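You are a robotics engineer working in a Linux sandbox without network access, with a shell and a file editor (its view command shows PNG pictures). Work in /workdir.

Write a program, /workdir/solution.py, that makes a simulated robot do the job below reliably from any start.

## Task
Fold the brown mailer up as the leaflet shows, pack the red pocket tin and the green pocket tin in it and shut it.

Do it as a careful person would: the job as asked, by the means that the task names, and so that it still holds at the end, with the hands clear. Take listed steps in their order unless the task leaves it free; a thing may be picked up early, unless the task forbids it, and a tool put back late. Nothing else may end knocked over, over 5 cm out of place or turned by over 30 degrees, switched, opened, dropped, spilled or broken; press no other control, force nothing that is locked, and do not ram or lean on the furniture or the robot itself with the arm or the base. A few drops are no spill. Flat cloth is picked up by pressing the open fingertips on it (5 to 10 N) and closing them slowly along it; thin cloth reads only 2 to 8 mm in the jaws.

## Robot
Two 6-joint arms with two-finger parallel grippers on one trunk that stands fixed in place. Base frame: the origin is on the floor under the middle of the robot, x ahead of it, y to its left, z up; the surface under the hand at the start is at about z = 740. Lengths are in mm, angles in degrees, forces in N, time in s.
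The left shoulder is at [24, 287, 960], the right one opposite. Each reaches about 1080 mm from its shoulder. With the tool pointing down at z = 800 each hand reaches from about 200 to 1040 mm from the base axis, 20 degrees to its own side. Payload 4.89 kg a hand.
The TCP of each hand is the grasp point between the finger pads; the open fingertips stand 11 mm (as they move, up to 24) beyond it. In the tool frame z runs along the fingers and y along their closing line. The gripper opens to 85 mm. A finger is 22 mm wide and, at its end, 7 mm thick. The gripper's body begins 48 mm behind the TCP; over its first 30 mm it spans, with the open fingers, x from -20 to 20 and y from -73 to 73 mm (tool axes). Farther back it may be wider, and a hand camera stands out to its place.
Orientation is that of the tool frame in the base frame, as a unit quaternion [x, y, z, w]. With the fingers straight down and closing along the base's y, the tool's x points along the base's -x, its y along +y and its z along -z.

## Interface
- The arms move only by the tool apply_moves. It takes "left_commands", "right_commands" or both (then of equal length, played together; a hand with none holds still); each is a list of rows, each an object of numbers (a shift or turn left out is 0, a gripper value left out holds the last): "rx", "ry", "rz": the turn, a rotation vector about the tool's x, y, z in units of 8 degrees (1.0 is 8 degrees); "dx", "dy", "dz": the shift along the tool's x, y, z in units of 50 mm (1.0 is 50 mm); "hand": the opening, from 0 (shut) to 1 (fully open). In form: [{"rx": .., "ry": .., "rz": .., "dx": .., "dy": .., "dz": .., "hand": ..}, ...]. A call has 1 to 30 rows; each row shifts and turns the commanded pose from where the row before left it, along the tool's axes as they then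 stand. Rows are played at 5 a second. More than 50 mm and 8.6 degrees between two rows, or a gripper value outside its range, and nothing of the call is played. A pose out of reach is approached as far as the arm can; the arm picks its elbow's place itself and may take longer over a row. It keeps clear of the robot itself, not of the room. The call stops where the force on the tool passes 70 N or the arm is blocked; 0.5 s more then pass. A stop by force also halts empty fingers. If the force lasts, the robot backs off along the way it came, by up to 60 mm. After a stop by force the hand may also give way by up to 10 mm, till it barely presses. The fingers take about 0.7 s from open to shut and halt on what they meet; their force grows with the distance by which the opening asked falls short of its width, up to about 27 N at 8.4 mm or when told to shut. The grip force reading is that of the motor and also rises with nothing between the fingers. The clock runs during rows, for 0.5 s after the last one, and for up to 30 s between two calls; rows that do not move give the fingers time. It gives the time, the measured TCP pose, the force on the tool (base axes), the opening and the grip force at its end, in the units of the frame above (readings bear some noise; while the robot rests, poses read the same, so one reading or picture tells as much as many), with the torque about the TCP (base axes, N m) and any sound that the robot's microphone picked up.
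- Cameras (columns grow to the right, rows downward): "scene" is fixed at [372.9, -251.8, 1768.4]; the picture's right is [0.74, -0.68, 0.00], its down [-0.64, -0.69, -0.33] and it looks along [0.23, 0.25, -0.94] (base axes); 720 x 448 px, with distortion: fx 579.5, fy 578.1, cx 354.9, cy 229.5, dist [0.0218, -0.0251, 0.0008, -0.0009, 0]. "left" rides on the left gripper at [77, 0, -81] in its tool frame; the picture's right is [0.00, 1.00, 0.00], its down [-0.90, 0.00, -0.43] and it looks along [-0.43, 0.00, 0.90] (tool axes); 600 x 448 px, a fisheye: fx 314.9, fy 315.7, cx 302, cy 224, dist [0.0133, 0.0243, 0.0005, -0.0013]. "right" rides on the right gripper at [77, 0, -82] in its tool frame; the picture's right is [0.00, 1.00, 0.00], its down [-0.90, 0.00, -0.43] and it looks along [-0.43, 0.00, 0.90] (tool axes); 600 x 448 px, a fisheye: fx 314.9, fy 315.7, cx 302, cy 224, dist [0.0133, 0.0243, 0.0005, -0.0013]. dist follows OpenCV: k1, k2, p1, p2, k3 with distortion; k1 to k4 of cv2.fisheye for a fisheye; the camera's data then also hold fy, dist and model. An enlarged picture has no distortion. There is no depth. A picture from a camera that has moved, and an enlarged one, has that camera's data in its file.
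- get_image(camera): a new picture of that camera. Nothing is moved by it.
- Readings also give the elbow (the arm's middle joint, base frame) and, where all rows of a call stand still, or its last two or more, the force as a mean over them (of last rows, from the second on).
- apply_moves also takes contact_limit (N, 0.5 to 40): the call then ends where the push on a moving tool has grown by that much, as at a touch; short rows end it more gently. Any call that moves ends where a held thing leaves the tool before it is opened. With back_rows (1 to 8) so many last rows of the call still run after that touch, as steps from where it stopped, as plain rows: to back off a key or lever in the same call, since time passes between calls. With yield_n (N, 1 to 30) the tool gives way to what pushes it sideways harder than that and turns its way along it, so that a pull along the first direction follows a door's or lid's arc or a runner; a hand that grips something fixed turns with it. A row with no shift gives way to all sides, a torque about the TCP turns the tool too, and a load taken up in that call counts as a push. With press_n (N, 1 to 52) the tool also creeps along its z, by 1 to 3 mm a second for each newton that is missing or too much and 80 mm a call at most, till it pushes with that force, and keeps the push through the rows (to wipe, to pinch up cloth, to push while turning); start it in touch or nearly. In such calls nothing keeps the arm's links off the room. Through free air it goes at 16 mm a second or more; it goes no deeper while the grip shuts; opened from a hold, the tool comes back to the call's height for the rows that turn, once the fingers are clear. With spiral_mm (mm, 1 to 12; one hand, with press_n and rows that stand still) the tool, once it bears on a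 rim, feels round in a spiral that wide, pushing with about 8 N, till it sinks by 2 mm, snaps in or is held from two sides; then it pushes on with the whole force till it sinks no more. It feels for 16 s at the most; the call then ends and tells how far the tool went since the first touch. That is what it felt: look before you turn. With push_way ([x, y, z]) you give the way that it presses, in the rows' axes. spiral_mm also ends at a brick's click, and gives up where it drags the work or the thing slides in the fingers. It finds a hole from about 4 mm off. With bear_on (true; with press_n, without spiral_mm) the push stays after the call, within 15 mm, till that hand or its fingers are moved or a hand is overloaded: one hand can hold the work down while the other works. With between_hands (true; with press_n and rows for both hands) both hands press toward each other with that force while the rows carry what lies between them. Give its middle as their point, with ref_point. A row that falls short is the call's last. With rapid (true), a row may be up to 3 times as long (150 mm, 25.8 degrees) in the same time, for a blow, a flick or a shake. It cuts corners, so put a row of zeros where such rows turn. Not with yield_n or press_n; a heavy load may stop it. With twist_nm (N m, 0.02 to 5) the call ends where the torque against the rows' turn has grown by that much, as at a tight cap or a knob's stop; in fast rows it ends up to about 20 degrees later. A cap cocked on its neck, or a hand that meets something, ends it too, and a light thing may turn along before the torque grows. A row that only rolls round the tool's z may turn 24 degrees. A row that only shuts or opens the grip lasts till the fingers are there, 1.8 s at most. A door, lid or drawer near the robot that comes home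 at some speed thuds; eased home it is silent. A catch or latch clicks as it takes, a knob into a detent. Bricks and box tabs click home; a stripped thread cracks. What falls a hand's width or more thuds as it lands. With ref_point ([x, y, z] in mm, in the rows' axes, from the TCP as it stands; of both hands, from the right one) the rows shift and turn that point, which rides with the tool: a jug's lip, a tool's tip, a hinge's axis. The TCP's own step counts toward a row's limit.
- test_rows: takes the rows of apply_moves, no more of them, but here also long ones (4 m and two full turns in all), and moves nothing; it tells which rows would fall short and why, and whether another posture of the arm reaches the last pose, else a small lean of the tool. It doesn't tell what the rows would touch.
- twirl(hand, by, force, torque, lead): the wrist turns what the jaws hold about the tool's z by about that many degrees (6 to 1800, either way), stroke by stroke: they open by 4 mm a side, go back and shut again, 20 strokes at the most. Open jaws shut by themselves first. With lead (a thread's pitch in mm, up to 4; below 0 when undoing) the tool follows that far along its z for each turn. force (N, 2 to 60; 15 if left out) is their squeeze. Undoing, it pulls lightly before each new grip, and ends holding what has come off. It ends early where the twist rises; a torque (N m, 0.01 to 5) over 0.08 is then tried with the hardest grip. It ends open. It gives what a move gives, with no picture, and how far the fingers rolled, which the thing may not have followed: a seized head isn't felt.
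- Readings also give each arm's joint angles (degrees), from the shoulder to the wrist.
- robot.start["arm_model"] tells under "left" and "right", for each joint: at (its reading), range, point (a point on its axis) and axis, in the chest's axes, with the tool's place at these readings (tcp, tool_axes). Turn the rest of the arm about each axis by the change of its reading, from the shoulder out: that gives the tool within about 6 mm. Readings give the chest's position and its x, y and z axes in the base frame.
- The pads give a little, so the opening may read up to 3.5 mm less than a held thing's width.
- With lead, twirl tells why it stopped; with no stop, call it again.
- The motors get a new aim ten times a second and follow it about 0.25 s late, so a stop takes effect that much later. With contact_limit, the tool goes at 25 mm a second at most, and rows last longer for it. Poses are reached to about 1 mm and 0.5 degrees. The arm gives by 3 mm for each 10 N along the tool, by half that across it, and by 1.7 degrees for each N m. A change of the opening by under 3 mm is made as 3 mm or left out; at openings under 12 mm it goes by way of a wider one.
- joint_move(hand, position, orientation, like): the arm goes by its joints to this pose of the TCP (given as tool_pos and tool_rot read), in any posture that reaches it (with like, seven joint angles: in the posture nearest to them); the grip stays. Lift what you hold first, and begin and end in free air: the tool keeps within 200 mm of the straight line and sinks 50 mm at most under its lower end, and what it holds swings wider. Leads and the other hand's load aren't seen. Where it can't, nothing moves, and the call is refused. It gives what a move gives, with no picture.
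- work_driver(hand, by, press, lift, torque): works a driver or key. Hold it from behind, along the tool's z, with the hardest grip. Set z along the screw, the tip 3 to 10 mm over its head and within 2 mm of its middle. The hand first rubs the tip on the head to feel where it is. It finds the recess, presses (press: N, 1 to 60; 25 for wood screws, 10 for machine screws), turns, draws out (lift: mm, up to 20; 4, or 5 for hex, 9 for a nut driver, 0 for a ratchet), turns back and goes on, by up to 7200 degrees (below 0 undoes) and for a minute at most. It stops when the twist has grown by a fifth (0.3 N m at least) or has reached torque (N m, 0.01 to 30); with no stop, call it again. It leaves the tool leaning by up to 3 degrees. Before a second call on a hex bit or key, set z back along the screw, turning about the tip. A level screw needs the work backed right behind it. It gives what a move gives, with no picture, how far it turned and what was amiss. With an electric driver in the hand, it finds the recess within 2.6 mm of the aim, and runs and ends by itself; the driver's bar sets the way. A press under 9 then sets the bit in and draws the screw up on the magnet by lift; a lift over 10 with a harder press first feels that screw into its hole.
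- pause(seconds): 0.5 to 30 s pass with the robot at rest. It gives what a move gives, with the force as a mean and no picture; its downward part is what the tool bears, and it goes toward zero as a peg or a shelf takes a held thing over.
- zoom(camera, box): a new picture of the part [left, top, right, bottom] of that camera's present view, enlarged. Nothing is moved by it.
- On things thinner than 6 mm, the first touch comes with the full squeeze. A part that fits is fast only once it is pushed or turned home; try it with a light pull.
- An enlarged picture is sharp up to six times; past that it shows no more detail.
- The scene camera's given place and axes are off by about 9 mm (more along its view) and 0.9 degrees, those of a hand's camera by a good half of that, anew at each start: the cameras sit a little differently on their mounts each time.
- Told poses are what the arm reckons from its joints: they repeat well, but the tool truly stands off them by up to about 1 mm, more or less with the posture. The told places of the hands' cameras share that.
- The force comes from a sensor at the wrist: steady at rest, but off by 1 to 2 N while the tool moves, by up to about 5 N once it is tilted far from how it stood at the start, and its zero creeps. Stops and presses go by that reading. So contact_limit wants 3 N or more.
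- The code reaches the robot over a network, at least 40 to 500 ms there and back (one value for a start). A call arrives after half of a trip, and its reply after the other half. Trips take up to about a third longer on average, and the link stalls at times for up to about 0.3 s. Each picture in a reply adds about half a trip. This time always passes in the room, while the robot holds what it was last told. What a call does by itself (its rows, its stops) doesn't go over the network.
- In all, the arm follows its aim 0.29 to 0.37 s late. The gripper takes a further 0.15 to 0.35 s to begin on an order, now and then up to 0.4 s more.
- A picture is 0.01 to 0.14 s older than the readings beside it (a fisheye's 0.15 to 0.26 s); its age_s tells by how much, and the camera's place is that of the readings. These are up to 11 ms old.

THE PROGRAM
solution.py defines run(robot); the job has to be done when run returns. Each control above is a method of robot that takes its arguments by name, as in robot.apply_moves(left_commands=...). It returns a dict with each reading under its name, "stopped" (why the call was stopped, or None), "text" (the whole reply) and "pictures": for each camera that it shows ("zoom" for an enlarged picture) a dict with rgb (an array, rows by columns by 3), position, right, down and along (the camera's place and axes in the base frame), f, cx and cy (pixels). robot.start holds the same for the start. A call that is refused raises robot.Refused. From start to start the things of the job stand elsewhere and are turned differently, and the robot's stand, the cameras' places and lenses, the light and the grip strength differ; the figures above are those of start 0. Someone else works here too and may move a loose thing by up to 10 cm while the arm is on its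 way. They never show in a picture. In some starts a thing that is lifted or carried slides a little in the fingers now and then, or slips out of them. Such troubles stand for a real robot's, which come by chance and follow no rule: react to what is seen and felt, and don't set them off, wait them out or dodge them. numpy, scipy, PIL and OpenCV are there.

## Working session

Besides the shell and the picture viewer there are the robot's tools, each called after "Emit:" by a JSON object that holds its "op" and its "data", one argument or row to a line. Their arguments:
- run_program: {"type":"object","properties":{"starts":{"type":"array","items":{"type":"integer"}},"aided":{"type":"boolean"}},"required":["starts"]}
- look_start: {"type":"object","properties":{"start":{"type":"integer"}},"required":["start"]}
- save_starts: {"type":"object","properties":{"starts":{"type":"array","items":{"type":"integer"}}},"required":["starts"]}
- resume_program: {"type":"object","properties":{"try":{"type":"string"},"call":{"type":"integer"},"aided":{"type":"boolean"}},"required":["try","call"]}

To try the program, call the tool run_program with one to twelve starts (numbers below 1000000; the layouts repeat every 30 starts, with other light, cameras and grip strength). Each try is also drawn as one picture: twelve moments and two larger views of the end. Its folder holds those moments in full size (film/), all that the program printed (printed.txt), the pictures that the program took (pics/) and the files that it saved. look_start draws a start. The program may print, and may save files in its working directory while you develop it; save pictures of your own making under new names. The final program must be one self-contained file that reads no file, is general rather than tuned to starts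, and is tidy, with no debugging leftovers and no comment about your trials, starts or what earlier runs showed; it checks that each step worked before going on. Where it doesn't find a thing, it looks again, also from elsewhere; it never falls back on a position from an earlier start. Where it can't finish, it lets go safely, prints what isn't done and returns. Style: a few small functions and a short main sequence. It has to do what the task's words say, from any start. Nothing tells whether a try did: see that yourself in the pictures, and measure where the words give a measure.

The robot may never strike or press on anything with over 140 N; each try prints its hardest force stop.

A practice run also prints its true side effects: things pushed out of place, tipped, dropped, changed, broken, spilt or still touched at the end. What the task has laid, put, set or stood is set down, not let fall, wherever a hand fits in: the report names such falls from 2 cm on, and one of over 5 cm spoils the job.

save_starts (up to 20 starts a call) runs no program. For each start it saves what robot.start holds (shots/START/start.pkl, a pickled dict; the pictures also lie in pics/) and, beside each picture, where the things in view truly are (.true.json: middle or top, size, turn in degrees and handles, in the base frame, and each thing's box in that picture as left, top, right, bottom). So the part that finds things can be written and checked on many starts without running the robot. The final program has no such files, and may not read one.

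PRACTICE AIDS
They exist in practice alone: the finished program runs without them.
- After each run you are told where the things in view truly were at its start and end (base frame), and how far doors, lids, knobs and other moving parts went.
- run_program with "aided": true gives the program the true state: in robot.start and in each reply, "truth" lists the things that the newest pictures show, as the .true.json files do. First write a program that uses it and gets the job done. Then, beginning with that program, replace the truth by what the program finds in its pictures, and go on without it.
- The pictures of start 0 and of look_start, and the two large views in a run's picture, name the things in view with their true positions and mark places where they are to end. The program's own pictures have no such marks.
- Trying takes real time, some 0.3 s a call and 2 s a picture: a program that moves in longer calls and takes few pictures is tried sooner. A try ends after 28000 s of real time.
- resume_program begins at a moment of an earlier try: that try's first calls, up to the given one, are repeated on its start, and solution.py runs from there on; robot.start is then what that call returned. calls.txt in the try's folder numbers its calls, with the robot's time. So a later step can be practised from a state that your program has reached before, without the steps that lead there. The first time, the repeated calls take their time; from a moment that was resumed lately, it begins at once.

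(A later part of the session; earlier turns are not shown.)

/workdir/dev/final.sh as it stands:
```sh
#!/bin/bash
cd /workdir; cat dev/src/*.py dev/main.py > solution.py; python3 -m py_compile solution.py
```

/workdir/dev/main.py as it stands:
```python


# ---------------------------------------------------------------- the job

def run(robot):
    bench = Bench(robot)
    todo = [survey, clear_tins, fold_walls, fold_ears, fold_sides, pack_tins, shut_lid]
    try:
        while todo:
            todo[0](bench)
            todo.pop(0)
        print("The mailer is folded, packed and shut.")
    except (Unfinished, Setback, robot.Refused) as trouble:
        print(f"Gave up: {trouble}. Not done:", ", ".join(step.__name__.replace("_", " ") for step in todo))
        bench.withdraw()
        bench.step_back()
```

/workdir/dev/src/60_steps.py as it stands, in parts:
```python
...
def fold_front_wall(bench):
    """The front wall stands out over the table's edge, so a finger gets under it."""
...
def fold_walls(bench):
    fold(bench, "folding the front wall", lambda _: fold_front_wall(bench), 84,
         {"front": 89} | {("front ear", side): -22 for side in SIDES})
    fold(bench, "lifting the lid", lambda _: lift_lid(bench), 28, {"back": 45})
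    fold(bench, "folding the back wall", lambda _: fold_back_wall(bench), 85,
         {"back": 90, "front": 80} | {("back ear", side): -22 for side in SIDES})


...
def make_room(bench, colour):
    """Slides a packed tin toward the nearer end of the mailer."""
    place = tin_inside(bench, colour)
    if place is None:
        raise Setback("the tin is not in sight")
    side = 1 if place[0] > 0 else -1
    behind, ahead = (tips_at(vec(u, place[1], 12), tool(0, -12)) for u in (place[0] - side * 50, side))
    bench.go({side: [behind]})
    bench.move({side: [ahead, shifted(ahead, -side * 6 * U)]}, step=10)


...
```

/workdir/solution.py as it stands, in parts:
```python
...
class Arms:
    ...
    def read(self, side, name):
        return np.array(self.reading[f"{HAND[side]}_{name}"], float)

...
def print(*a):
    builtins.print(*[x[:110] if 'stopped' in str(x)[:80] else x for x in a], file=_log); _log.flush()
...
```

Emit:
{"op": "run_program", "data": {
  "starts": [35,40,52],
  "aided": true
}}

```text
start 35: the program ran to its end; ended at 880 s after 467 calls; force stops 0; side effects: none; picture: runs/045_start35/film.png
truly, at the start (base frame, mm): brown mailer middle [747.0, -26.0, 741.0], turned 119.0 degrees; red pocket tin middle [805.0, 266.0, 749.0], turned 1.0 degrees; brown mailer inside top [744.0, -28.0, 743.0], turned 119.0 degrees; green pocket tin middle [733.0, -279.0, 749.0], turned 124.0 degrees; brown mailer left lid wing middle [651.0, -193.0, 741.0], turned to 0.0 degrees (shut 90.0, open 0.0); brown mailer right inner wall middle [657.0, 140.0, 741.0], turned to -0.0 degrees (shut 90.0, open 0.0); brown mailer left back ear middle [727.0, -160.0, 741.0], turned to 0.0 degrees (shut 90.0, open 0.0); brown mailer right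 wall top middle [673.0, 110.0, 741.0], turned to -0.0 degrees (shut 90.0, open 0.0); brown mailer tuck flap middle [535.0, -142.0, 741.0], turned to -0.0 degrees (shut 90.0, open 0.0); brown mailer lid middle [603.0, -105.0, 741.0], turned to -0.0 degrees (shut 90.0, open 0.0); brown mailer right outer wall middle [690.0, 79.0, 741.0], turned to -0.0 degrees (shut 90.0, open 0.0); brown mailer right front ear middle [768.0, 107.0, 741.0], turned to -0.0 degrees (shut 90.0, open 0.0); brown mailer back wall middle [674.0, -66.0, 741.0], turned to -0.0 degrees (shut 90.0, open 0.0); brown mailer left wall top middle [821.0, -162.0, 741.0], turned to -0.0 degrees (shut 90.0, open 0.0); brown mailer left inner wall middle [837.0, -192.0, 741.0], turned to -0.0 degrees (shut 90.0, open 0.0); brown mailer left outer wall middle [805.0, -132.0, 741.0], turned to -0.0 degrees (shut 90.0, open 0.0)
truly, at the end (base frame, mm): brown mailer middle [632.0, 3.0, 741.0], turned -92.0 degrees; brown mailer right wall top middle [628.0, -82.0, 804.0], turned to 91.9 degrees (shut 90.0, open 0.0); brown mailer left wall top middle [635.0, 88.0, 804.0], turned to 92.2 degrees (shut 90.0, open 0.0); brown mailer right lid wing middle [630.0, -71.0, 779.0], turned to 96.0 degrees (shut 90.0, open 0.0); brown mailer right outer wall middle [628.0, -85.0, 773.0], turned to 89.6 degrees (shut 90.0, open 0.0); brown mailer right inner wall middle [628.0, -78.0, 774.0], turned to 87.5 degrees (shut 90.0, open 0.0); brown mailer left lid wing middle [636.0, 78.0, 779.0], turned to 96.1 degrees (shut 90.0, open 0.0); brown mailer left outer wall middle [635.0, 92.0, 773.0], turned to 89.6 degrees (shut 90.0, open 0.0); brown mailer left inner wall middle [635.0, 85.0, 774.0], turned to 87.1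 degrees (shut 90.0, open 0.0); brown mailer lid middle [632.0, 3.0, 802.0], turned to 91.4 degrees (shut 90.0, open 0.0); brown mailer front wall middle [580.0, 6.0, 773.0], turned to 89.2 degrees (shut 90.0, open 0.0); brown mailer tuck flap middle [583.0, 5.0, 772.0], turned to 88.2 degrees (shut 90.0, open 0.0); brown mailer back wall middle [682.0, 1.0, 773.0], turned to 91.2 degrees (shut 90.0, open 0.0)
truly, parts that move: brown mailer left lid wing turns from 90 (shut) to 0 (open) degrees: 0 at the start, 0 to 172 on the way, 96.1 at the end; brown mailer right inner wall turns from 90 (shut) to 0 (open) degrees: -0 at the start, -0 to 108.5 on the way, 87.5 at the end; brown mailer left back ear turns from 90 (shut) to 0 (open) degrees: 0 at the start, -50.6 to 166.7 on the way, 89.5 at the end; brown mailer right wall top turns from 90 (shut) to 0 (open) degrees: -0 at the start, -0.2 to 98.6 on the way, 91.9 at the end; brown mailer tuck flap turns from 90 (shut) to 0 (open) degrees: -0 at the start, -0.6 to 106.4 on the way, 88.2 at the end; brown mailer lid turns from 90 (shut) to 0 (open) degrees: -0 at the start, -3.9 to 91.5 on the way, 91.4 at the end; brown mailer right outer wall turns from 90 (shut) to 0 (open) degrees: -0 at the start, -0 to 90.4 on the way, 89.6 at the end; brown mailer right front ear turns from 90 (shut) to 0 (open) degrees: -0 at the start, -44 to 172 on the way, 89.5 at the end

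start 40: the program ran to its end; ended at 898 s after 432 calls; force stops 0; side effects: none; picture: runs/045_start40/film.png
truly, at the start (base frame, mm): brown mailer middle [623.0, -64.0, 741.0], turned -105.0 degrees; red pocket tin middle [699.0, 201.0, 749.0], turned -9.0 degrees; brown mailer inside top [626.0, -66.0, 743.0], turned -105.0 degrees; green pocket tin middle [781.0, -359.0, 749.0], turned 64.0 degrees; brown mailer left front ear middle [573.0, 61.0, 741.0], turned to -0.0 degrees (shut 90.0, open 0.0); brown mailer left wall top middle [664.0, 85.0, 741.0], turned to -0.0 degrees (shut 90.0, open 0.0); brown mailer left inner wall middle [673.0, 118.0, 741.0], turned to -0.0 degrees (shut 90.0, open 0.0); brown mailer left outer wall middle [655.0, 51.0, 741.0], turned to -0.0 degrees (shut 90.0, open 0.0); brown mailer front wall middle [543.0, -42.0, 741.0], turned to 0.0 degrees (shut 90.0, open 0.0); brown mailer right inner wall middle [572.0, -246.0, 741.0], turned to -0.0 degrees (shut 90.0, open 0.0); brown mailer right wall top middle [581.0, -214.0, 741.0], turned to -0.0 degrees (shut 90.0, open 0.0); brown mailer left back ear middle [730.0, 18.0, 741.0], turned to 0.0 degrees (shut 90.0, open 0.0); brown mailer right outer wall middle [591.0, -180.0, 741.0], turned to -0.0 degrees (shut 90.0, open 0.0); brown mailer right back ear middle [673.0, -190.0, 741.0], turned to 0.0 degrees (shut 90.0, open 0.0); brown mailer back wall middle [703.0, -87.0, 741.0], turned to -0.0 degrees (shut 90.0, open 0.0); brown mailer right lid wing middle [754.0, -205.0, 741.0], turned to 0.0 degrees (shut 90.0, open 0.0)
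truly, at the end (base frame, mm): brown mailer right wall top middle [574.0, -82.0, 804.0], turned to 92.0 degrees (shut 90.0, open 0.0); brown mailer left wall top middle [585.0, 88.0, 804.0], turned to 94.5 degrees (shut 90.0, open 0.0); brown mailer right lid wing middle [576.0, -71.0, 779.0], turned to 97.1 degrees (shut 90.0, open 0.0); brown mailer right outer wall middle [574.0, -86.0, 773.0], turned to 89.6 degrees (shut 90.0, open 0.0); brown mailer left lid wing middle [586.0, 77.0, 779.0], turned to 97.1 degrees (shut 90.0, open 0.0); brown mailer right inner wall middle [574.0, -79.0, 774.0], turned to 87.3 degrees (shut 90.0, open 0.0); brown mailer left outer wall middle [586.0, 91.0, 773.0], turned to 89.6 degrees (shut 90.0, open 0.0); brown mailer left inner wall middle [585.0, 84.0, 773.0], turned to 84.8 degrees (shut 90.0, open 0.0); brown mailer lid middle [580.0, 3.0, 802.0], turned to 91.5 degrees (shut 90.0, open 0.0); brown mailer front wall middle [528.0, 6.0, 773.0], turned to 89.3 degrees (shut 90.0, open 0.0); brown mailer tuck flap middle [531.0, 6.0, 772.0], turned to 88.1 degrees (shut 90.0, open 0.0); brown mailer back wall middle [630.0, -1.0, 773.0], turned to 91.1 degrees (shut 90.0, open 0.0)
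truly, parts that move: brown mailer left front ear turns from 90 (shut) to 0 (open) degrees: -0 at the start, -45.6 to 172 on the way, 89.5 at the end; brown mailer left wall top turns from 90 (shut) to 0 (open) degrees: -0 at the start, -0.4 to 98.9 on the way, 94.5 at the end; brown mailer left inner wall turns from 90 (shut) to 0 (open) degrees: -0 at the start, -0 to 108.7 on the way, 84.8 at the end; brown mailer left outer wall turns from 90 (shut) to 0 (open) degrees: -0 at the start, -0 to 90.5 on the way, 89.6 at the end; brown mailer front wall turns from 90 (shut) to 0 (open) degrees: 0 at the start, 0 to 151.2 on the way, 89.3 at the end; brown mailer right inner wall turns from 90 (shut) to 0 (open) degrees: -0 at the start, -0 to 109 on the way, 87.3 at the end; brown mailer right wall top turns from 90 (shut) to 0 (open) degrees: -0 at the start, -0 to 98.5 on the way, 92 at the end; brown mailer left back ear turns from 90 (shut) to 0 (open) degrees: 0 at the start, -42 to 170.4 on the way, 89.6 at the end

start 52: the program ran to its end; ended at 942 s after 458 calls; force stops 0; side effects: none; picture: runs/045_start52/film.png
truly, at the start (base frame, mm): brown mailer middle [694.0, 51.0, 741.0], turned -153.0 degrees; red pocket tin middle [756.0, 318.0, 749.0], turned -114.0 degrees; brown mailer inside top [696.0, 48.0, 743.0], turned -153.0 degrees; green pocket tin middle [665.0, -464.0, 749.0], turned -168.0 degrees; brown mailer right lid wing middle [680.0, -141.0, 741.0], turned to 0.0 degrees (shut 90.0, open 0.0); brown mailer right back ear middle [635.0, -71.0, 741.0], turned to 0.0 degrees (shut 90.0, open 0.0); brown mailer right front ear middle [561.0, 75.0, 741.0], turned to -0.0 degrees (shut 90.0, open 0.0);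 brown mailer front wall middle [656.0, 125.0, 741.0], turned to 0.0 degrees (shut 90.0, open 0.0); brown mailer lid middle [769.0, -95.0, 741.0], turned to -0.0 degrees (shut 90.0, open 0.0); brown mailer tuck flap middle [805.0, -164.0, 741.0], turned to -0.0 degrees (shut 90.0, open 0.0); brown mailer right wall top middle [556.0, -20.0, 741.0], turned to -0.0 degrees (shut 90.0, open 0.0); brown mailer right inner wall middle [526.0, -35.0, 741.0], turned to -0.0 degrees (shut 90.0, open 0.0); brown mailer right outer wall middle [587.0, -4.0, 741.0], turned to -0.0 degrees (shut 90.0, open 0.0); brown mailer back wall middle [732.0, -23.0, 741.0], turned to -0.0 degrees (shut 90.0, open 0.0); brown mailer left front ear middle [752.0, 173.0, 741.0], turned to -0.0 degrees (shut 90.0, open 0.0); brown mailer left lid wing middle [858.0, -49.0, 741.0], turned to 0.0 degrees (shut 90.0, open 0.0)
truly, at the end (base frame, mm): brown mailer right wall top middle [612.0, -76.0, 804.0], turned to 92.4 degrees (shut 90.0, open 0.0); brown mailer left wall top middle [626.0, 94.0, 804.0], turned to 92.1 degrees (shut 90.0, open 0.0); brown mailer right lid wing middle [614.0, -65.0, 779.0], turned to 97.0 degrees (shut 90.0, open 0.0); brown mailer right outer wall middle [612.0, -79.0, 773.0], turned to 89.6 degrees (shut 90.0, open 0.0); brown mailer right inner wall middle [612.0, -72.0, 774.0], turned to 87.0 degrees (shut 90.0, open 0.0); brown mailer left lid wing middle [626.0, 83.0, 779.0], turned to 96.8 degrees (shut 90.0, open 0.0); brown mailer left outer wall middle [626.0, 97.0, 773.0], turned to 89.6 degrees (shut 90.0, open 0.0); brown mailer left inner wall middle [626.0, 90.0, 774.0], turned to 87.3 degrees (shut 90.0, open 0.0); brown mailer lid middle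 [619.0, 9.0, 802.0], turned to 91.5 degrees (shut 90.0, open 0.0); brown mailer front wall middle [567.0, 13.0, 773.0], turned to 89.2 degrees (shut 90.0, open 0.0); brown mailer tuck flap middle [570.0, 13.0, 772.0], turned to 88.1 degrees (shut 90.0, open 0.0); brown mailer back wall middle [670.0, 5.0, 773.0], turned to 91.2 degrees (shut 90.0, open 0.0)
truly, parts that move: brown mailer right lid wing turns from 90 (shut) to 0 (open) degrees: 0 at the start, -9.7 to 172 on the way, 97 at the end; brown mailer right back ear turns from 90 (shut) to 0 (open) degrees: 0 at the start, -44.5 to 162 on the way, 89.5 at the end; brown mailer right front ear turns from 90 (shut) to 0 (open) degrees: -0 at the start, -30 to 172 on the way, 89.4 at the end; brown mailer front wall turns from 90 (shut) to 0 (open) degrees: 0 at the start, 0 to 147.5 on the way, 89.2 at the end; brown mailer lid turns from 90 (shut) to 0 (open) degrees: -0 at the start, -2.5 to 91.5 on the way, 91.5 at the end; brown mailer tuck flap turns from 90 (shut) to 0 (open) degrees: -0 at the start, -0.6 to 108.7 on the way, 88.1 at the end; brown mailer right wall top turns from 90 (shut) to 0 (open) degrees: -0 at the start, -0 to 98.3 on the way, 92.4 at the end; brown mailer right inner wall turns from 90 (shut) to 0 (open) degrees: -0 at the start, -0 to 109.1 on the way, 87 at the end
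```

```bash
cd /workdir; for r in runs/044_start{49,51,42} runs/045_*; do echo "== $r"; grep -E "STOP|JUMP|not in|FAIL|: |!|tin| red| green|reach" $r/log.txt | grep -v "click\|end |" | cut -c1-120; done
```

```text
== runs/044_start49
#141 ba s0.86 [530 5 -90]  fr=90(87!) ba?44(46)
#305 oL s0.72 [517 5 -93]  fr?89(89) ba?89(88) FEl=89(98!) BEl?89(101) oL=90 tL=95 iL=85
  #323 red [-15 -3 11] d[1.5 0.3]
  #335 red [-35 -1 11] d[-0.3  0.4]
  #353 green [23 12 11] d[0.1 0.9]
== runs/044_start51
setting the green tin aside: the tin is not in the jaws
#149 fr s0.89 [600 -1 -90]  fr=88(85!) FEr=-14 FEl=-14
#162 look s0.89 [635 0 -90]  fr=85(81!)
#185 ba s0.88 [632 4 -90]  fr=87(84!) ba?44(45)
#349 oL s0.72 [620 3 -93]  fr?89(89) ba?89(88) FEl=89(101!) BEl?89(96) oL=90 tL=95 iL=84
  #367 red [-14 -3 11] d[ 1.6 -0.3]
  #379 red [-33 -1 11] d[0.2 0.3]
  #397 green [22 12 11] d[0.8 1.1]
== runs/044_start42
#131 fr s0.89 [512 1 -91]  fr=90(87!) FEr=-23 FEl=-23
#167 ba s0.88 [532 3 -91]  fr=88(85!) ba?44(45)
#331 oL s0.72 [522 4 -93]  fr?89(88) ba?89(88) FEl=89(101!) BEl?89(101) oL=90 tL=95 iL=85(91!)
  #349 red [-13 -4 11] d[ 1.3 -0.1]
  #361 red [-34 -2 11] d[ 1.9 -0.9]
  #379 green [23 12 11] d[ 1.2 -1.3]
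#459 li s0.70 [521 5 -94]  li=92(95!) tu?88(83)
== runs/045_start35
#305 oR s0.75 [618 3 -94] d[-2.6 0.4 0.4] fr?88(88) ba?89(89) FEr=89(105!) BEr?89(107) oR=90 tR=94 iR=85
#339 oL s0.73 [637 0 -90] d[-2.1 0.5 0.2] fr?90(88) ba?89(86) li=0(6!) FEl=89(99!) BEl?89(106) oL=90 tL=94 iL=85
  #357 red [-13 -4 11] d[1.  0.1]
  #369 red [-32 0 11] d[ 0.4 -0.6]
  #387 green [23 12 11] d[ 0.1 -0.2]
#467 li s0.69 [632 3 -92] d[-2.9 0.6 -0.5] li=91(95!) tu?88(82)
== runs/045_start40
  #322 red [-12 -3 11] d[ 1.8 -0.8]
  #334 red [-32 -1 11] d[ 1.3 -0. ]
  #352 green [23 12 11] d[ 1.2 -0.1]
== runs/045_start52
#166 ba s0.89 [630 2 -91]  fr=86(83!) ba?45(45)
#330 oL s0.71 [621 5 -93]  fr?89(89) ba?89(88) FEl=89(102!) BEl?89(102) oL=90 tL=95 iL=84
  #348 red [-14 -3 11] d[-0.4  0.9]
  #360 red [-30 -2 11] d[1.3 0.8]
  #378 green [23 13 11] d[-0.  -0.6]
```

View /workdir/runs/045_start40/film.png

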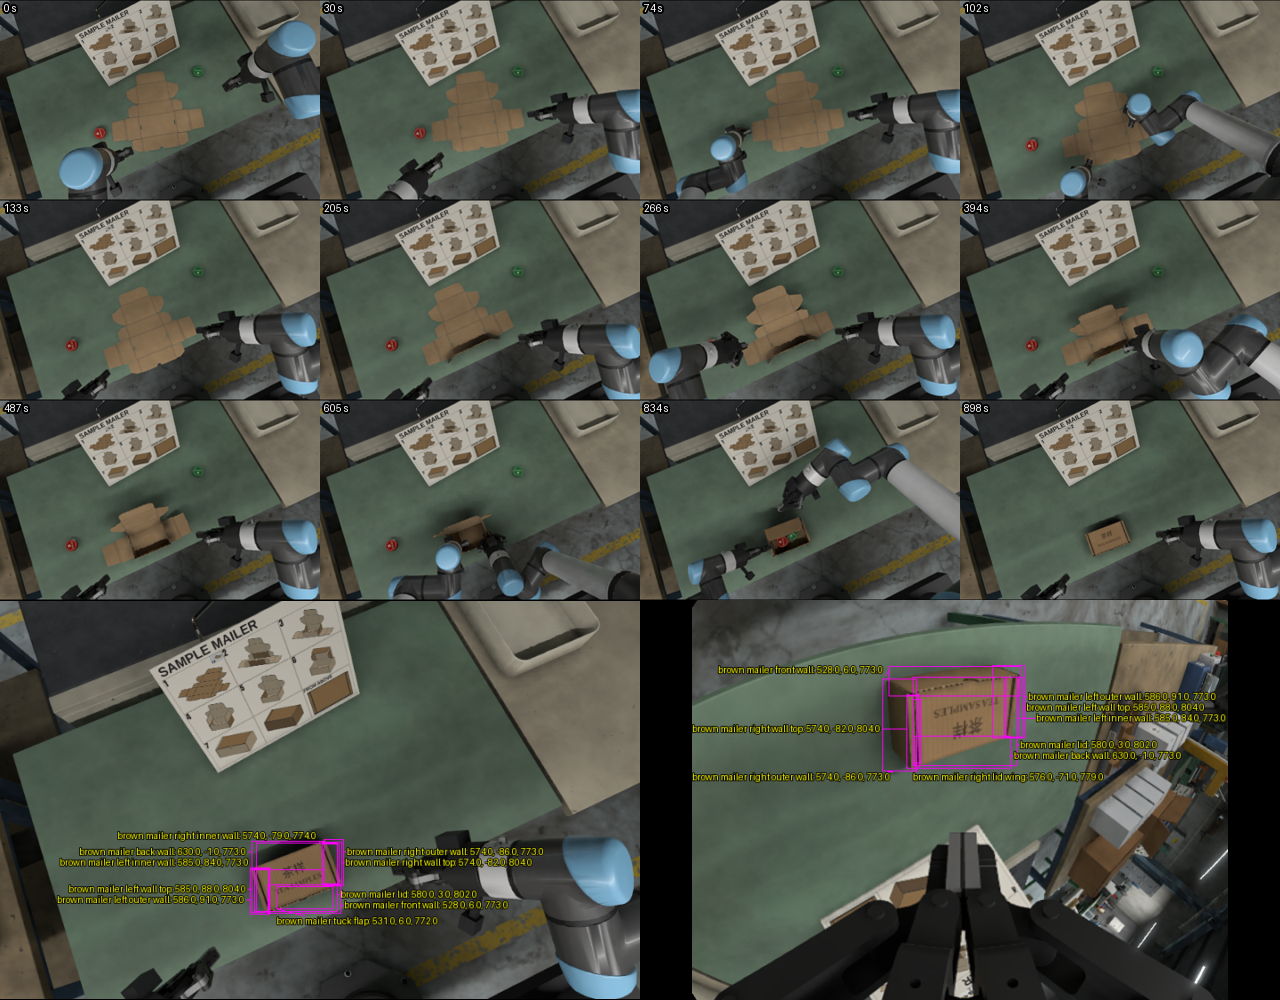

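```bash
cd /workdir; python3 - <<'E'
p='dev/src/60_steps.py'; s=open(p).read()
a='fold_front_wall(bench), 84,'; assert a in s; s=s.replace(a,'fold_front_wall(bench), 80,')
a='for u in (place[0] - side * 50, side))'; assert a in s; s=s.replace(a,'for u in (place[0] - side * 50, side * 2.5))')
open(p,'w').write(s)
E
dev/final.sh; python3 -m pyflakes solution.py 2>&1 | head; python3 - <<'E'
import re,ast
s=open('/workdir/solution.py').read()
names=[n.name for n in ast.walk(ast.parse(s)) if isinstance(n,(ast.FunctionDef,ast.ClassDef))]
print([n for n in names if len(re.findall(r'\b'+n+r'\b',s))<2 and not n.startswith('__')], len(s.splitlines()), max(map(len,s.splitlines())))
E
cp solution.py tmp/final_v1.py
```

```text
python3.13: No module named pyflakes
[] 1127 138
```

Emit:
{"op": "run_program", "data": {
  "starts": [60,61,62,67,69,71]
}}

```text
start 60: the program ran to its end; ended at 886 s after 445 calls; force stops 0; side effects: none; picture: runs/046_start60/film.png
truly, at the start (base frame, mm): brown mailer middle [563.0, -28.0, 741.0], turned -121.0 degrees; red pocket tin middle [542.0, 268.0, 749.0], turned -123.0 degrees; brown mailer inside top [566.0, -30.0, 743.0], turned -121.0 degrees; green pocket tin middle [707.0, -410.0, 749.0], turned -42.0 degrees; brown mailer left inner wall middle [662.0, 133.0, 741.0], turned to -0.0 degrees (shut 90.0, open 0.0); brown mailer left front ear middle [550.0, 107.0, 741.0], turned to -0.0 degrees (shut 90.0, open 0.0); brown mailer left wall top middle [644.0, 104.0, 741.0], turned to -0.0 degrees (shut 90.0, open 0.0); brown mailer left outer wall middle [626.0, 75.0, 741.0], turned to -0.0 degrees (shut 90.0, open 0.0); brown mailer left back ear middle [689.0, 21.0, 741.0], turned to 0.0 degrees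 (shut 90.0, open 0.0); brown mailer front wall middle [492.0, 15.0, 741.0], turned to 0.0 degrees (shut 90.0, open 0.0); brown mailer right lid wing middle [651.0, -199.0, 741.0], turned to 0.0 degrees (shut 90.0, open 0.0); brown mailer right back ear middle [576.0, -162.0, 741.0], turned to 0.0 degrees (shut 90.0, open 0.0); brown mailer tuck flap middle [770.0, -154.0, 741.0], turned to -0.0 degrees (shut 90.0, open 0.0); brown mailer back wall middle [634.0, -71.0, 741.0], turned to -0.0 degrees (shut 90.0, open 0.0); brown mailer left lid wing middle [755.0, -28.0, 741.0], turned to 0.0 degrees (shut 90.0, open 0.0); brown mailer lid middle [703.0, -114.0, 741.0], turned to -0.0 degrees (shut 90.0, open 0.0)
truly, at the end (base frame, mm): brown mailer middle [530.0, -4.0, 741.0], turned -91.0 degrees; brown mailer right wall top middle [528.0, -89.0, 804.0], turned to 92.3 degrees (shut 90.0, open 0.0); brown mailer left wall top middle [532.0, 81.0, 804.0], turned to 94.5 degrees (shut 90.0, open 0.0); brown mailer right lid wing middle [529.0, -78.0, 779.0], turned to 96.5 degrees (shut 90.0, open 0.0); brown mailer right outer wall middle [528.0, -92.0, 773.0], turned to 89.6 degrees (shut 90.0, open 0.0); brown mailer left lid wing middle [533.0, 70.0, 779.0], turned to 98.2 degrees (shut 90.0, open 0.0); brown mailer left outer wall middle [532.0, 85.0, 773.0], turned to 89.6 degrees (shut 90.0, open 0.0); brown mailer right inner wall middle [528.0, -85.0, 774.0], turned to 87.0 degrees (shut 90.0, open 0.0); brown mailer left inner wall middle [532.0, 77.0, 773.0], turned to 84.8 degrees (shut 90.0, open 0.0); brown mailer lid middle [530.0, -4.0, 802.0], turned to 91.5 degrees (shut 90.0, open 0.0); brown mailer front wall middle [478.0, -3.0, 773.0],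 turned to 89.3 degrees (shut 90.0, open 0.0); brown mailer back wall middle [580.0, -5.0, 773.0], turned to 91.1 degrees (shut 90.0, open 0.0)
truly, parts that move: brown mailer left inner wall turns from 90 (shut) to 0 (open) degrees: -0 at the start, -0 to 109.3 on the way, 84.8 at the end; brown mailer left front ear turns from 90 (shut) to 0 (open) degrees: -0 at the start, -34.4 to 172 on the way, 89.5 at the end; brown mailer left wall top turns from 90 (shut) to 0 (open) degrees: -0 at the start, -0.5 to 98.3 on the way, 94.5 at the end; brown mailer left outer wall turns from 90 (shut) to 0 (open) degrees: -0 at the start, -0 to 90.3 on the way, 89.6 at the end; brown mailer left back ear turns from 90 (shut) to 0 (open) degrees: 0 at the start, -50.6 to 165.9 on the way, 89.5 at the end; brown mailer front wall turns from 90 (shut) to 0 (open) degrees: 0 at the start, 0 to 148.5 on the way, 89.3 at the end; brown mailer right lid wing turns from 90 (shut) to 0 (open) degrees: 0 at the start, -9.8 to 172 on the way, 96.5 at the end; brown mailer right back ear turns from 90 (shut) to 0 (open) degrees: 0 at the start, -50.6 to 157.9 on the way, 89.5 at the end
The mailer is folded, packed and shut.

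start 61: the program ran to its end; ended at 870 s after 433 calls; force stops 0; side effects: none; picture: runs/046_start61/film.png
truly, at the start (base frame, mm): brown mailer middle [568.0, 43.0, 741.0], turned -101.0 degrees; red pocket tin middle [762.0, 253.0, 749.0], turned -167.0 degrees; brown mailer inside top [572.0, 42.0, 743.0], turned -101.0 degrees; green pocket tin middle [574.0, -253.0, 749.0], turned -86.0 degrees; brown mailer left inner wall middle [604.0, 228.0, 741.0], turned to -0.0 degrees (shut 90.0, open 0.0); brown mailer left wall top middle [598.0, 195.0, 741.0], turned to -0.0 degrees (shut 90.0, open 0.0); brown mailer left outer wall middle [591.0, 160.0, 741.0], turned to -0.0 degrees (shut 90.0, open 0.0); brown mailer left front ear middle [509.0, 164.0, 741.0], turned to -0.0 degrees (shut 90.0, open 0.0); brown mailer left back ear middle [669.0, 132.0, 741.0], turned to 0.0 degrees (shut 90.0, open 0.0); brown mailer right lid wing middle [710.0, -87.0, 741.0], turned to 0.0 degrees (shut 90.0, open 0.0); brown mailer left lid wing middle [749.0, 109.0, 741.0], turned to 0.0 degrees (shut 90.0, open 0.0); brown mailer right inner wall middle [532.0, -143.0, 741.0], turned to -0.0 degrees (shut 90.0, open 0.0); brown mailer right back ear middle [627.0, -79.0, 741.0], turned to 0.0 degrees (shut 90.0, open 0.0); brown mailer front wall middle [487.0, 58.0, 741.0], turned to 0.0 degrees (shut 90.0, open 0.0); brown mailer back wall middle [650.0, 27.0, 741.0], turned to -0.0 degrees (shut 90.0, open 0.0); brown mailer right wall top middle [538.0, -109.0, 741.0], turned to -0.0 degrees (shut 90.0, open 0.0)
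truly, at the end (base frame, mm): brown mailer left wall top middle [526.0, 92.0, 804.0], turned to 94.0 degrees (shut 90.0, open 0.0); brown mailer right wall top middle [526.0, -78.0, 804.0], turned to 92.3 degrees (shut 90.0, open 0.0); brown mailer left lid wing middle [528.0, 81.0, 779.0], turned to 96.8 degrees (shut 90.0, open 0.0); brown mailer right lid wing middle [527.0, -68.0, 779.0], turned to 96.6 degrees (shut 90.0, open 0.0); brown mailer left outer wall middle [526.0, 95.0, 773.0], turned to 89.6 degrees (shut 90.0, open 0.0); brown mailer right outer wall middle [526.0, -82.0, 773.0], turned to 89.6 degrees (shut 90.0, open 0.0); brown mailer left inner wall middle [526.0, 88.0, 773.0], turned to 85.3 degrees (shut 90.0, open 0.0); brown mailer right inner wall middle [526.0, -75.0, 774.0], turned to 87.1 degrees (shut 90.0, open 0.0); brown mailer lid middle [526.0, 7.0, 802.0], turned to 91.5 degrees (shut 90.0, open 0.0); brown mailer front wall middle [474.0, 7.0, 773.0], turned to 89.2 degrees (shut 90.0, open 0.0); brown mailer tuck flap middle [477.0, 7.0, 772.0], turned to 88.1 degrees (shut 90.0, open 0.0); brown mailer back wall middle [577.0, 7.0, 773.0], turned to 91.2 degrees (shut 90.0, open 0.0)
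truly, parts that move: brown mailer left inner wall turns from 90 (shut) to 0 (open) degrees: -0 at the start, -0 to 109.2 on the way, 85.3 at the end; brown mailer left wall top turns from 90 (shut) to 0 (open) degrees: -0 at the start, -0.5 to 98.4 on the way, 94 at the end; brown mailer left outer wall turns from 90 (shut) to 0 (open) degrees: -0 at the start, -0 to 90.4 on the way, 89.6 at the end; brown mailer left front ear turns from 90 (shut) to 0 (open) degrees: -0 at the start, -47 to 172 on the way, 89.6 at the end; brown mailer left back ear turns from 90 (shut) to 0 (open) degrees: 0 at the start, -44.8 to 168.7 on the way, 89.5 at the end; brown mailer right lid wing turns from 90 (shut) to 0 (open) degrees: 0 at the start, -10.7 to 172 on the way, 96.6 at the end; brown mailer left lid wing turns from 90 (shut) to 0 (open) degrees: 0 at the start, -0.1 to 172 on the way, 96.8 at the end; brown mailer right inner wall turns from 90 (shut) to 0 (open) degrees: -0 at the start, -0 to 108.9 on the way, 87.1 at the end
The mailer is folded, packed and shut.

start 62: the program ran to its end; ended at 896 s after 480 calls; force stops 0; side effects: none; picture: runs/046_start62/film.png
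truly, at the start (base frame, mm): brown mailer middle [725.0, -104.0, 741.0], turned 61.0 degrees; red pocket tin middle [692.0, 136.0, 749.0], turned -175.0 degrees; brown mailer inside top [722.0, -102.0, 743.0], turned 61.0 degrees; green pocket tin middle [680.0, -421.0, 749.0], turned 67.0 degrees; brown mailer left inner wall middle [633.0, -269.0, 741.0], turned to -0.0 degrees (shut 90.0, open 0.0); brown mailer right lid wing middle [630.0, 64.0, 741.0], turned to 0.0 degrees (shut 90.0, open 0.0); brown mailer left wall top middle [650.0, -239.0, 741.0], turned to -0.0 degrees (shut 90.0, open 0.0); brown mailer tuck flap middle [513.0, 14.0, 741.0], turned to -0.0 degrees (shut 90.0, open 0.0); brown mailer lid middle [581.0, -24.0, 741.0], turned to -0.0 degrees (shut 90.0, open 0.0); brown mailer left outer wall middle [667.0, -208.0, 741.0], turned to -0.0 degrees (shut 90.0, open 0.0); brown mailer left back ear middle [602.0, -158.0, 741.0], turned to 0.0 degrees (shut 90.0, open 0.0); brown mailer right back ear middle [706.0, 30.0, 741.0], turned to 0.0 degrees (shut 90.0, open 0.0); brown mailer left front ear middle [744.0, -237.0, 741.0], turned to -0.0 degrees (shut 90.0, open 0.0); brown mailer back wall middle [652.0, -63.0, 741.0], turned to -0.0 degrees (shut 90.0, open 0.0); brown mailer left lid wing middle [533.0, -111.0, 741.0], turned to 0.0 degrees (shut 90.0, open 0.0); brown mailer right outer wall middle [783.0, 1.0, 741.0], turned to -0.0 degrees (shut 90.0, open 0.0)
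truly, at the end (base frame, mm): brown mailer left wall top middle [577.0, 86.0, 804.0], turned to 94.4 degrees (shut 90.0, open 0.0); brown mailer right wall top middle [572.0, -84.0, 804.0], turned to 92.0 degrees (shut 90.0, open 0.0); brown mailer left lid wing middle [578.0, 75.0, 779.0], turned to 96.7 degrees (shut 90.0, open 0.0); brown mailer left outer wall middle [577.0, 90.0, 773.0], turned to 89.6 degrees (shut 90.0, open 0.0); brown mailer right lid wing middle [574.0, -73.0, 779.0], turned to 95.8 degrees (shut 90.0, open 0.0); brown mailer right outer wall middle [572.0, -87.0, 773.0], turned to 89.6 degrees (shut 90.0, open 0.0); brown mailer left inner wall middle [577.0, 83.0, 773.0], turned to 84.9 degrees (shut 90.0, open 0.0); brown mailer right inner wall middle [572.0, -80.0, 774.0], turned to 87.3 degrees (shut 90.0, open 0.0); brown mailer lid middle [575.0, 1.0, 802.0], turned to 91.5 degrees (shut 90.0, open 0.0); brown mailer front wall middle [523.0, 3.0, 773.0], turned to 89.2 degrees (shut 90.0, open 0.0); brown mailer tuck flap middle [526.0, 3.0, 772.0], turned to 88.1 degrees (shut 90.0, open 0.0); brown mailer back wall middle [625.0, 0.0, 773.0], turned to 91.2 degrees (shut 90.0, open 0.0)
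truly, parts that move: brown mailer left inner wall turns from 90 (shut) to 0 (open) degrees: -0 at the start, -0 to 109.2 on the way, 84.9 at the end; brown mailer right lid wing turns from 90 (shut) to 0 (open) degrees: 0 at the start, -9.8 to 172 on the way, 95.8 at the end; brown mailer left wall top turns from 90 (shut) to 0 (open) degrees: -0 at the start, -0.6 to 98.6 on the way, 94.4 at the end; brown mailer tuck flap turns from 90 (shut) to 0 (open) degrees: -0 at the start, -0 to 108.7 on the way, 88.1 at the end; brown mailer lid turns from 90 (shut) to 0 (open) degrees: -0 at the start, -2.8 to 91.5 on the way, 91.5 at the end; brown mailer left outer wall turns from 90 (shut) to 0 (open) degrees: -0 at the start, -0 to 90.4 on the way, 89.6 at the end; brown mailer left back ear turns from 90 (shut) to 0 (open) degrees: 0 at the start, -43.2 to 167.3 on the way, 89.5 at the end; brown mailer right back ear turns from 90 (shut) to 0 (open) degrees: 0 at the start, -43.2 to 162.5 on the way, 89.5 at the end
The mailer is folded, packed and shut.

start 67: the program ran to its end; ended at 1046 s after 459 calls; force stops 0; side effects: none; picture: runs/046_start67/film.png
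truly, at the start (base frame, mm): brown mailer middle [584.0, 15.0, 741.0], turned -82.0 degrees; red pocket tin middle [674.0, 319.0, 749.0], turned 150.0 degrees; brown mailer inside top [588.0, 16.0, 743.0], turned -82.0 degrees; green pocket tin middle [747.0, -148.0, 749.0], turned 67.0 degrees; brown mailer left inner wall middle [559.0, 202.0, 741.0], turned to -0.0 degrees (shut 90.0, open 0.0); brown mailer left wall top middle [563.0, 169.0, 741.0], turned to -0.0 degrees (shut 90.0, open 0.0); brown mailer right inner wall middle [610.0, -172.0, 741.0], turned to -0.0 degrees (shut 90.0, open 0.0); brown mailer left outer wall middle [568.0, 134.0, 741.0], turned to -0.0 degrees (shut 90.0, open 0.0); brown mailer left front ear middle [489.0, 111.0, 741.0], turned to -0.0 degrees (shut 90.0, open 0.0); brown mailer right wall top middle [605.0, -138.0, 741.0], turned to -0.0 degrees (shut 90.0, open 0.0); brown mailer right outer wall middle [601.0, -104.0, 741.0], turned to -0.0 degrees (shut 90.0, open 0.0); brown mailer right front ear middle [518.0, -102.0, 741.0], turned to -0.0 degrees (shut 90.0, open 0.0); brown mailer left back ear middle [650.0, 133.0, 741.0], turned to 0.0 degrees (shut 90.0, open 0.0); brown mailer right back ear middle [680.0, -80.0, 741.0], turned to 0.0 degrees (shut 90.0, open 0.0); brown mailer front wall middle [502.0, 4.0, 741.0], turned to 0.0 degrees (shut 90.0, open 0.0); brown mailer left lid wing middle [734.0, 137.0, 741.0], turned to 0.0 degrees (shut 90.0, open 0.0)
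truly, at the end (base frame, mm): brown mailer middle [527.0, 6.0, 741.0], turned -94.0 degrees; brown mailer right wall top middle [521.0, -79.0, 804.0], turned to 92.0 degrees (shut 90.0, open 0.0); brown mailer left wall top middle [532.0, 91.0, 804.0], turned to 91.8 degrees (shut 90.0, open 0.0); brown mailer right lid wing middle [523.0, -67.0, 779.0], turned to 97.9 degrees (shut 90.0, open 0.0); brown mailer right outer wall middle [521.0, -82.0, 773.0], turned to 89.6 degrees (shut 90.0, open 0.0); brown mailer right inner wall middle [521.0, -75.0, 774.0], turned to 87.3 degrees (shut 90.0, open 0.0); brown mailer left lid wing middle [533.0, 80.0, 779.0], turned to 98.2 degrees (shut 90.0, open 0.0); brown mailer left outer wall middle [533.0, 95.0, 773.0], turned to 89.6 degrees (shut 90.0, open 0.0); brown mailer left inner wall middle [532.0, 88.0, 774.0], turned to 87.6 degrees (shut 90.0, open 0.0); brown mailer lid middle [527.0, 6.0, 802.0], turned to 91.4 degrees (shut 90.0, open 0.0); brown mailer front wall middle [475.0, 10.0, 773.0], turned to 89.2 degrees (shut 90.0, open 0.0); brown mailer tuck flap middle [478.0, 10.0, 772.0], turned to 88.1 degrees (shut 90.0, open 0.0); brown mailer back wall middle [577.0, 3.0, 773.0], turned to 91.2 degrees (shut 90.0, open 0.0)
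truly, parts that move: brown mailer left inner wall turns from 90 (shut) to 0 (open) degrees: -0 at the start, -0 to 109 on the way, 87.6 at the end; brown mailer left wall top turns from 90 (shut) to 0 (open) degrees: -0 at the start, -0.5 to 98.7 on the way, 91.8 at the end; brown mailer right inner wall turns from 90 (shut) to 0 (open) degrees: -0 at the start, -0 to 109.3 on the way, 87.3 at the end; brown mailer left outer wall turns from 90 (shut) to 0 (open) degrees: -0 at the start, -0 to 90.4 on the way, 89.6 at the end; brown mailer left front ear turns from 90 (shut) to 0 (open) degrees: -0 at the start, -44.2 to 172 on the way, 89.9 at the end; brown mailer right wall top turns from 90 (shut) to 0 (open) degrees: -0 at the start, -0 to 98.3 on the way, 92 at the end; brown mailer right outer wall turns from 90 (shut) to 0 (open) degrees: -0 at the start, -0 to 90.1 on the way, 89.6 at the end; brown mailer right front ear turns from 90 (shut) to 0 (open) degrees: -0 at the start, -44.2 to 172 on the way, 89.4 at the end
The mailer is folded, packed and shut.

start 69: the program ran to its end; ended at 822 s after 458 calls; force stops 0; side effects: none; picture: runs/046_start69/film.png
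truly, at the start (base frame, mm): brown mailer middle [554.0, -14.0, 741.0], turned -87.0 degrees; red pocket tin middle [617.0, 267.0, 749.0], turned 150.0 degrees; brown mailer inside top [558.0, -14.0, 743.0], turned -87.0 degrees; green pocket tin middle [742.0, -205.0, 749.0], turned -35.0 degrees; brown mailer right inner wall middle [562.0, -203.0, 741.0], turned to -0.0 degrees (shut 90.0, open 0.0); brown mailer right wall top middle [561.0, -169.0, 741.0], turned to -0.0 degrees (shut 90.0, open 0.0); brown mailer right back ear middle [640.0, -118.0, 741.0], turned to 0.0 degrees (shut 90.0, open 0.0); brown mailer right outer wall middle [559.0, -134.0, 741.0], turned to -0.0 degrees (shut 90.0, open 0.0); brown mailer right lid wing middle [723.0, -107.0, 741.0], turned to 0.0 degrees (shut 90.0, open 0.0); brown mailer right front ear middle [477.0, -125.0, 741.0], turned to -0.0 degrees (shut 90.0, open 0.0); brown mailer back wall middle [637.0, -11.0, 741.0], turned to -0.0 degrees (shut 90.0, open 0.0); brown mailer lid middle [719.0, -7.0, 741.0], turned to -0.0 degrees (shut 90.0, open 0.0); brown mailer front wall middle [472.0, -18.0, 741.0], turned to -0.0 degrees (shut 90.0, open 0.0); brown mailer left inner wall middle [546.0, 174.0, 741.0], turned to -0.0 degrees (shut 90.0, open 0.0); brown mailer tuck flap middle [796.0, -4.0, 741.0], turned to -0.0 degrees (shut 90.0, open 0.0); brown mailer left wall top middle [547.0, 140.0, 741.0], turned to -0.0 degrees (shut 90.0, open 0.0)
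truly, at the end (base frame, mm): brown mailer middle [578.0, 3.0, 741.0], turned -93.0 degrees; brown mailer right wall top middle [574.0, -82.0, 804.0], turned to 92.3 degrees (shut 90.0, open 0.0); brown mailer left wall top middle [582.0, 88.0, 804.0], turned to 94.5 degrees (shut 90.0, open 0.0); brown mailer right lid wing middle [576.0, -71.0, 779.0], turned to 97.0 degrees (shut 90.0, open 0.0); brown mailer right outer wall middle [574.0, -85.0, 773.0], turned to 89.6 degrees (shut 90.0, open 0.0); brown mailer left lid wing middle [583.0, 77.0, 779.0], turned to 97.2 degrees (shut 90.0, open 0.0); brown mailer left outer wall middle [582.0, 91.0, 773.0], turned to 89.6 degrees (shut 90.0, open 0.0); brown mailer right inner wall middle [574.0, -78.0, 774.0], turned to 87.1 degrees (shut 90.0, open 0.0); brown mailer left inner wall middle [582.0, 84.0, 773.0], turned to 84.8 degrees (shut 90.0, open 0.0); brown mailer lid middle [578.0, 3.0, 802.0], turned to 91.5 degrees (shut 90.0, open 0.0); brown mailer front wall middle [526.0, 6.0, 773.0], turned to 89.2 degrees (shut 90.0, open 0.0); brown mailer tuck flap middle [529.0, 5.0, 772.0], turned to 88.1 degrees (shut 90.0, open 0.0); brown mailer back wall middle [629.0, 1.0, 773.0], turned to 91.2 degrees (shut 90.0, open 0.0)
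truly, parts that move: brown mailer right inner wall turns from 90 (shut) to 0 (open) degrees: -0 at the start, -0 to 109 on the way, 87.1 at the end; brown mailer right wall top turns from 90 (shut) to 0 (open) degrees: -0 at the start, -0 to 98.5 on the way, 92.3 at the end; brown mailer right back ear turns from 90 (shut) to 0 (open) degrees: 0 at the start, -40.4 to 162.7 on the way, 89.5 at the end; brown mailer right outer wall turns from 90 (shut) to 0 (open) degrees: -0 at the start, -0 to 90.3 on the way, 89.6 at the end; brown mailer right lid wing turns from 90 (shut) to 0 (open) degrees: 0 at the start, -10 to 172 on the way, 97 at the end; brown mailer right front ear turns from 90 (shut) to 0 (open) degrees: -0 at the start, -42.2 to 168.8 on the way, 89.4 at the end; brown mailer back wall turns from 90 (shut) to 0 (open) degrees: -0 at the start, -0.1 to 151.2 on the way, 91.2 at the end; brown mailer lid turns from 90 (shut) to 0 (open) degrees: -0 at the start, -2.4 to 91.5 on the way, 91.5 at the end
packing the green tin: the tin is not in the jaws
The mailer is folded, packed and shut.

start 71: the program ran to its end; ended at 1002 s after 446 calls; force stops 0; side effects: none; picture: runs/046_start71/film.png
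truly, at the start (base frame, mm): brown mailer middle [531.0, 48.0, 741.0], turned -98.0 degrees; red pocket tin middle [692.0, 295.0, 749.0], turned -99.0 degrees; brown mailer inside top [535.0, 48.0, 743.0], turned -98.0 degrees; green pocket tin middle [702.0, -192.0, 749.0], turned -162.0 degrees; brown mailer left inner wall middle [556.0, 236.0, 741.0], turned to -0.0 degrees (shut 90.0, open 0.0); brown mailer left wall top middle [552.0, 202.0, 741.0], turned to -0.0 degrees (shut 90.0, open 0.0); brown mailer left back ear middle [626.0, 144.0, 741.0], turned to 0.0 degrees (shut 90.0, open 0.0); brown mailer left outer wall middle [547.0, 167.0, 741.0], turned to -0.0 degrees (shut 90.0, open 0.0); brown mailer left lid wing middle [707.0, 126.0, 741.0], turned to 0.0 degrees (shut 90.0, open 0.0); brown mailer right inner wall middle [506.0, -139.0, 741.0], turned to -0.0 degrees (shut 90.0, open 0.0); brown mailer right wall top middle [510.0, -105.0, 741.0], turned to -0.0 degrees (shut 90.0, open 0.0); brown mailer right back ear middle [598.0, -69.0, 741.0], turned to 0.0 degrees (shut 90.0, open 0.0); brown mailer left front ear middle [465.0, 166.0, 741.0], turned to -0.0 degrees (shut 90.0, open 0.0); brown mailer right outer wall middle [515.0, -70.0, 741.0], turned to -0.0 degrees (shut 90.0, open 0.0); brown mailer right lid wing middle [681.0, -73.0, 741.0], turned to 0.0 degrees (shut 90.0, open 0.0); brown mailer back wall middle [614.0, 37.0, 741.0], turned to -0.0 degrees (shut 90.0, open 0.0)
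truly, at the end (base frame, mm): brown mailer middle [533.0, 0.0, 741.0], turned -91.0 degrees; brown mailer left wall top middle [535.0, 85.0, 804.0], turned to 94.5 degrees (shut 90.0, open 0.0); brown mailer right wall top middle [531.0, -85.0, 804.0], turned to 92.2 degrees (shut 90.0, open 0.0); brown mailer left lid wing middle [536.0, 74.0, 779.0], turned to 97.9 degrees (shut 90.0, open 0.0); brown mailer right lid wing middle [533.0, -73.0, 779.0], turned to 98.6 degrees (shut 90.0, open 0.0); brown mailer left outer wall middle [535.0, 89.0, 773.0], turned to 89.6 degrees (shut 90.0, open 0.0); brown mailer right outer wall middle [531.0, -88.0, 773.0], turned to 89.6 degrees (shut 90.0, open 0.0); brown mailer left inner wall middle [535.0, 82.0, 773.0], turned to 84.8 degrees (shut 90.0, open 0.0); brown mailer right inner wall middle [531.0, -81.0, 774.0], turned to 87.1 degrees (shut 90.0, open 0.0); brown mailer lid middle [533.0, 0.0, 802.0], turned to 91.5 degrees (shut 90.0, open 0.0); brown mailer front wall middle [481.0, 1.0, 773.0], turned to 89.3 degrees (shut 90.0, open 0.0); brown mailer tuck flap middle [484.0, 1.0, 772.0], turned to 88.1 degrees (shut 90.0, open 0.0); brown mailer back wall middle [584.0, -1.0, 773.0], turned to 91.1 degrees (shut 90.0, open 0.0)
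truly, parts that move: brown mailer left inner wall turns from 90 (shut) to 0 (open) degrees: -0 at the start, -0 to 110 on the way, 84.8 at the end; brown mailer left wall top turns from 90 (shut) to 0 (open) degrees: -0 at the start, -0.5 to 98.2 on the way, 94.5 at the end; brown mailer left back ear turns from 90 (shut) to 0 (open) degrees: 0 at the start, -51.2 to 168.7 on the way, 89.5 at the end; brown mailer left outer wall turns from 90 (shut) to 0 (open) degrees: -0 at the start, -0 to 90.3 on the way, 89.6 at the end; brown mailer left lid wing turns from 90 (shut) to 0 (open) degrees: 0 at the start, 0 to 172 on the way, 97.9 at the end; brown mailer right inner wall turns from 90 (shut) to 0 (open) degrees: -0 at the start, -0 to 109.1 on the way, 87.1 at the end; brown mailer right wall top turns from 90 (shut) to 0 (open) degrees: -0 at the start, -0 to 98.4 on the way, 92.2 at the end; brown mailer right back ear turns from 90 (shut) to 0 (open) degrees: 0 at the start, -51.2 to 162.9 on the way, 89.5 at the end
The mailer is folded, packed and shut.
```

```bash
cd /workdir; ls runs/046_start60/pics | tail -4; cat > dev/tins.py <<'E'
import sys,glob,cv2,numpy as np
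rows=[]
for d in sorted(sum((glob.glob('/workdir/runs/'+r+'*') for r in sys.argv[1:]),[])):
    p=sorted(glob.glob(d+'/pics/*right*.png'))
    if len(p)<8: continue
    im=np.hstack([cv2.resize(cv2.imread(p[i])[10:230,160:440],(160,126),interpolation=cv2.INTER_AREA) for i in (-5,-1)])
    im=np.uint8(255*(im/255)**0.7); cv2.putText(im,d.split('start')[-1],(2,14),0,0.5,(0,255,255),1); rows.append(im)
while len(rows)%3: rows.append(rows[0]*0)
cv2.imwrite('/workdir/tmp/m.png',np.vstack([np.hstack(rows[i:i+3]) for i in range(0,len(rows),3)]))
E
python3 dev/tins.py 046
```

```text
493_right.json
493_right.png
494_left.json
494_left.png
```

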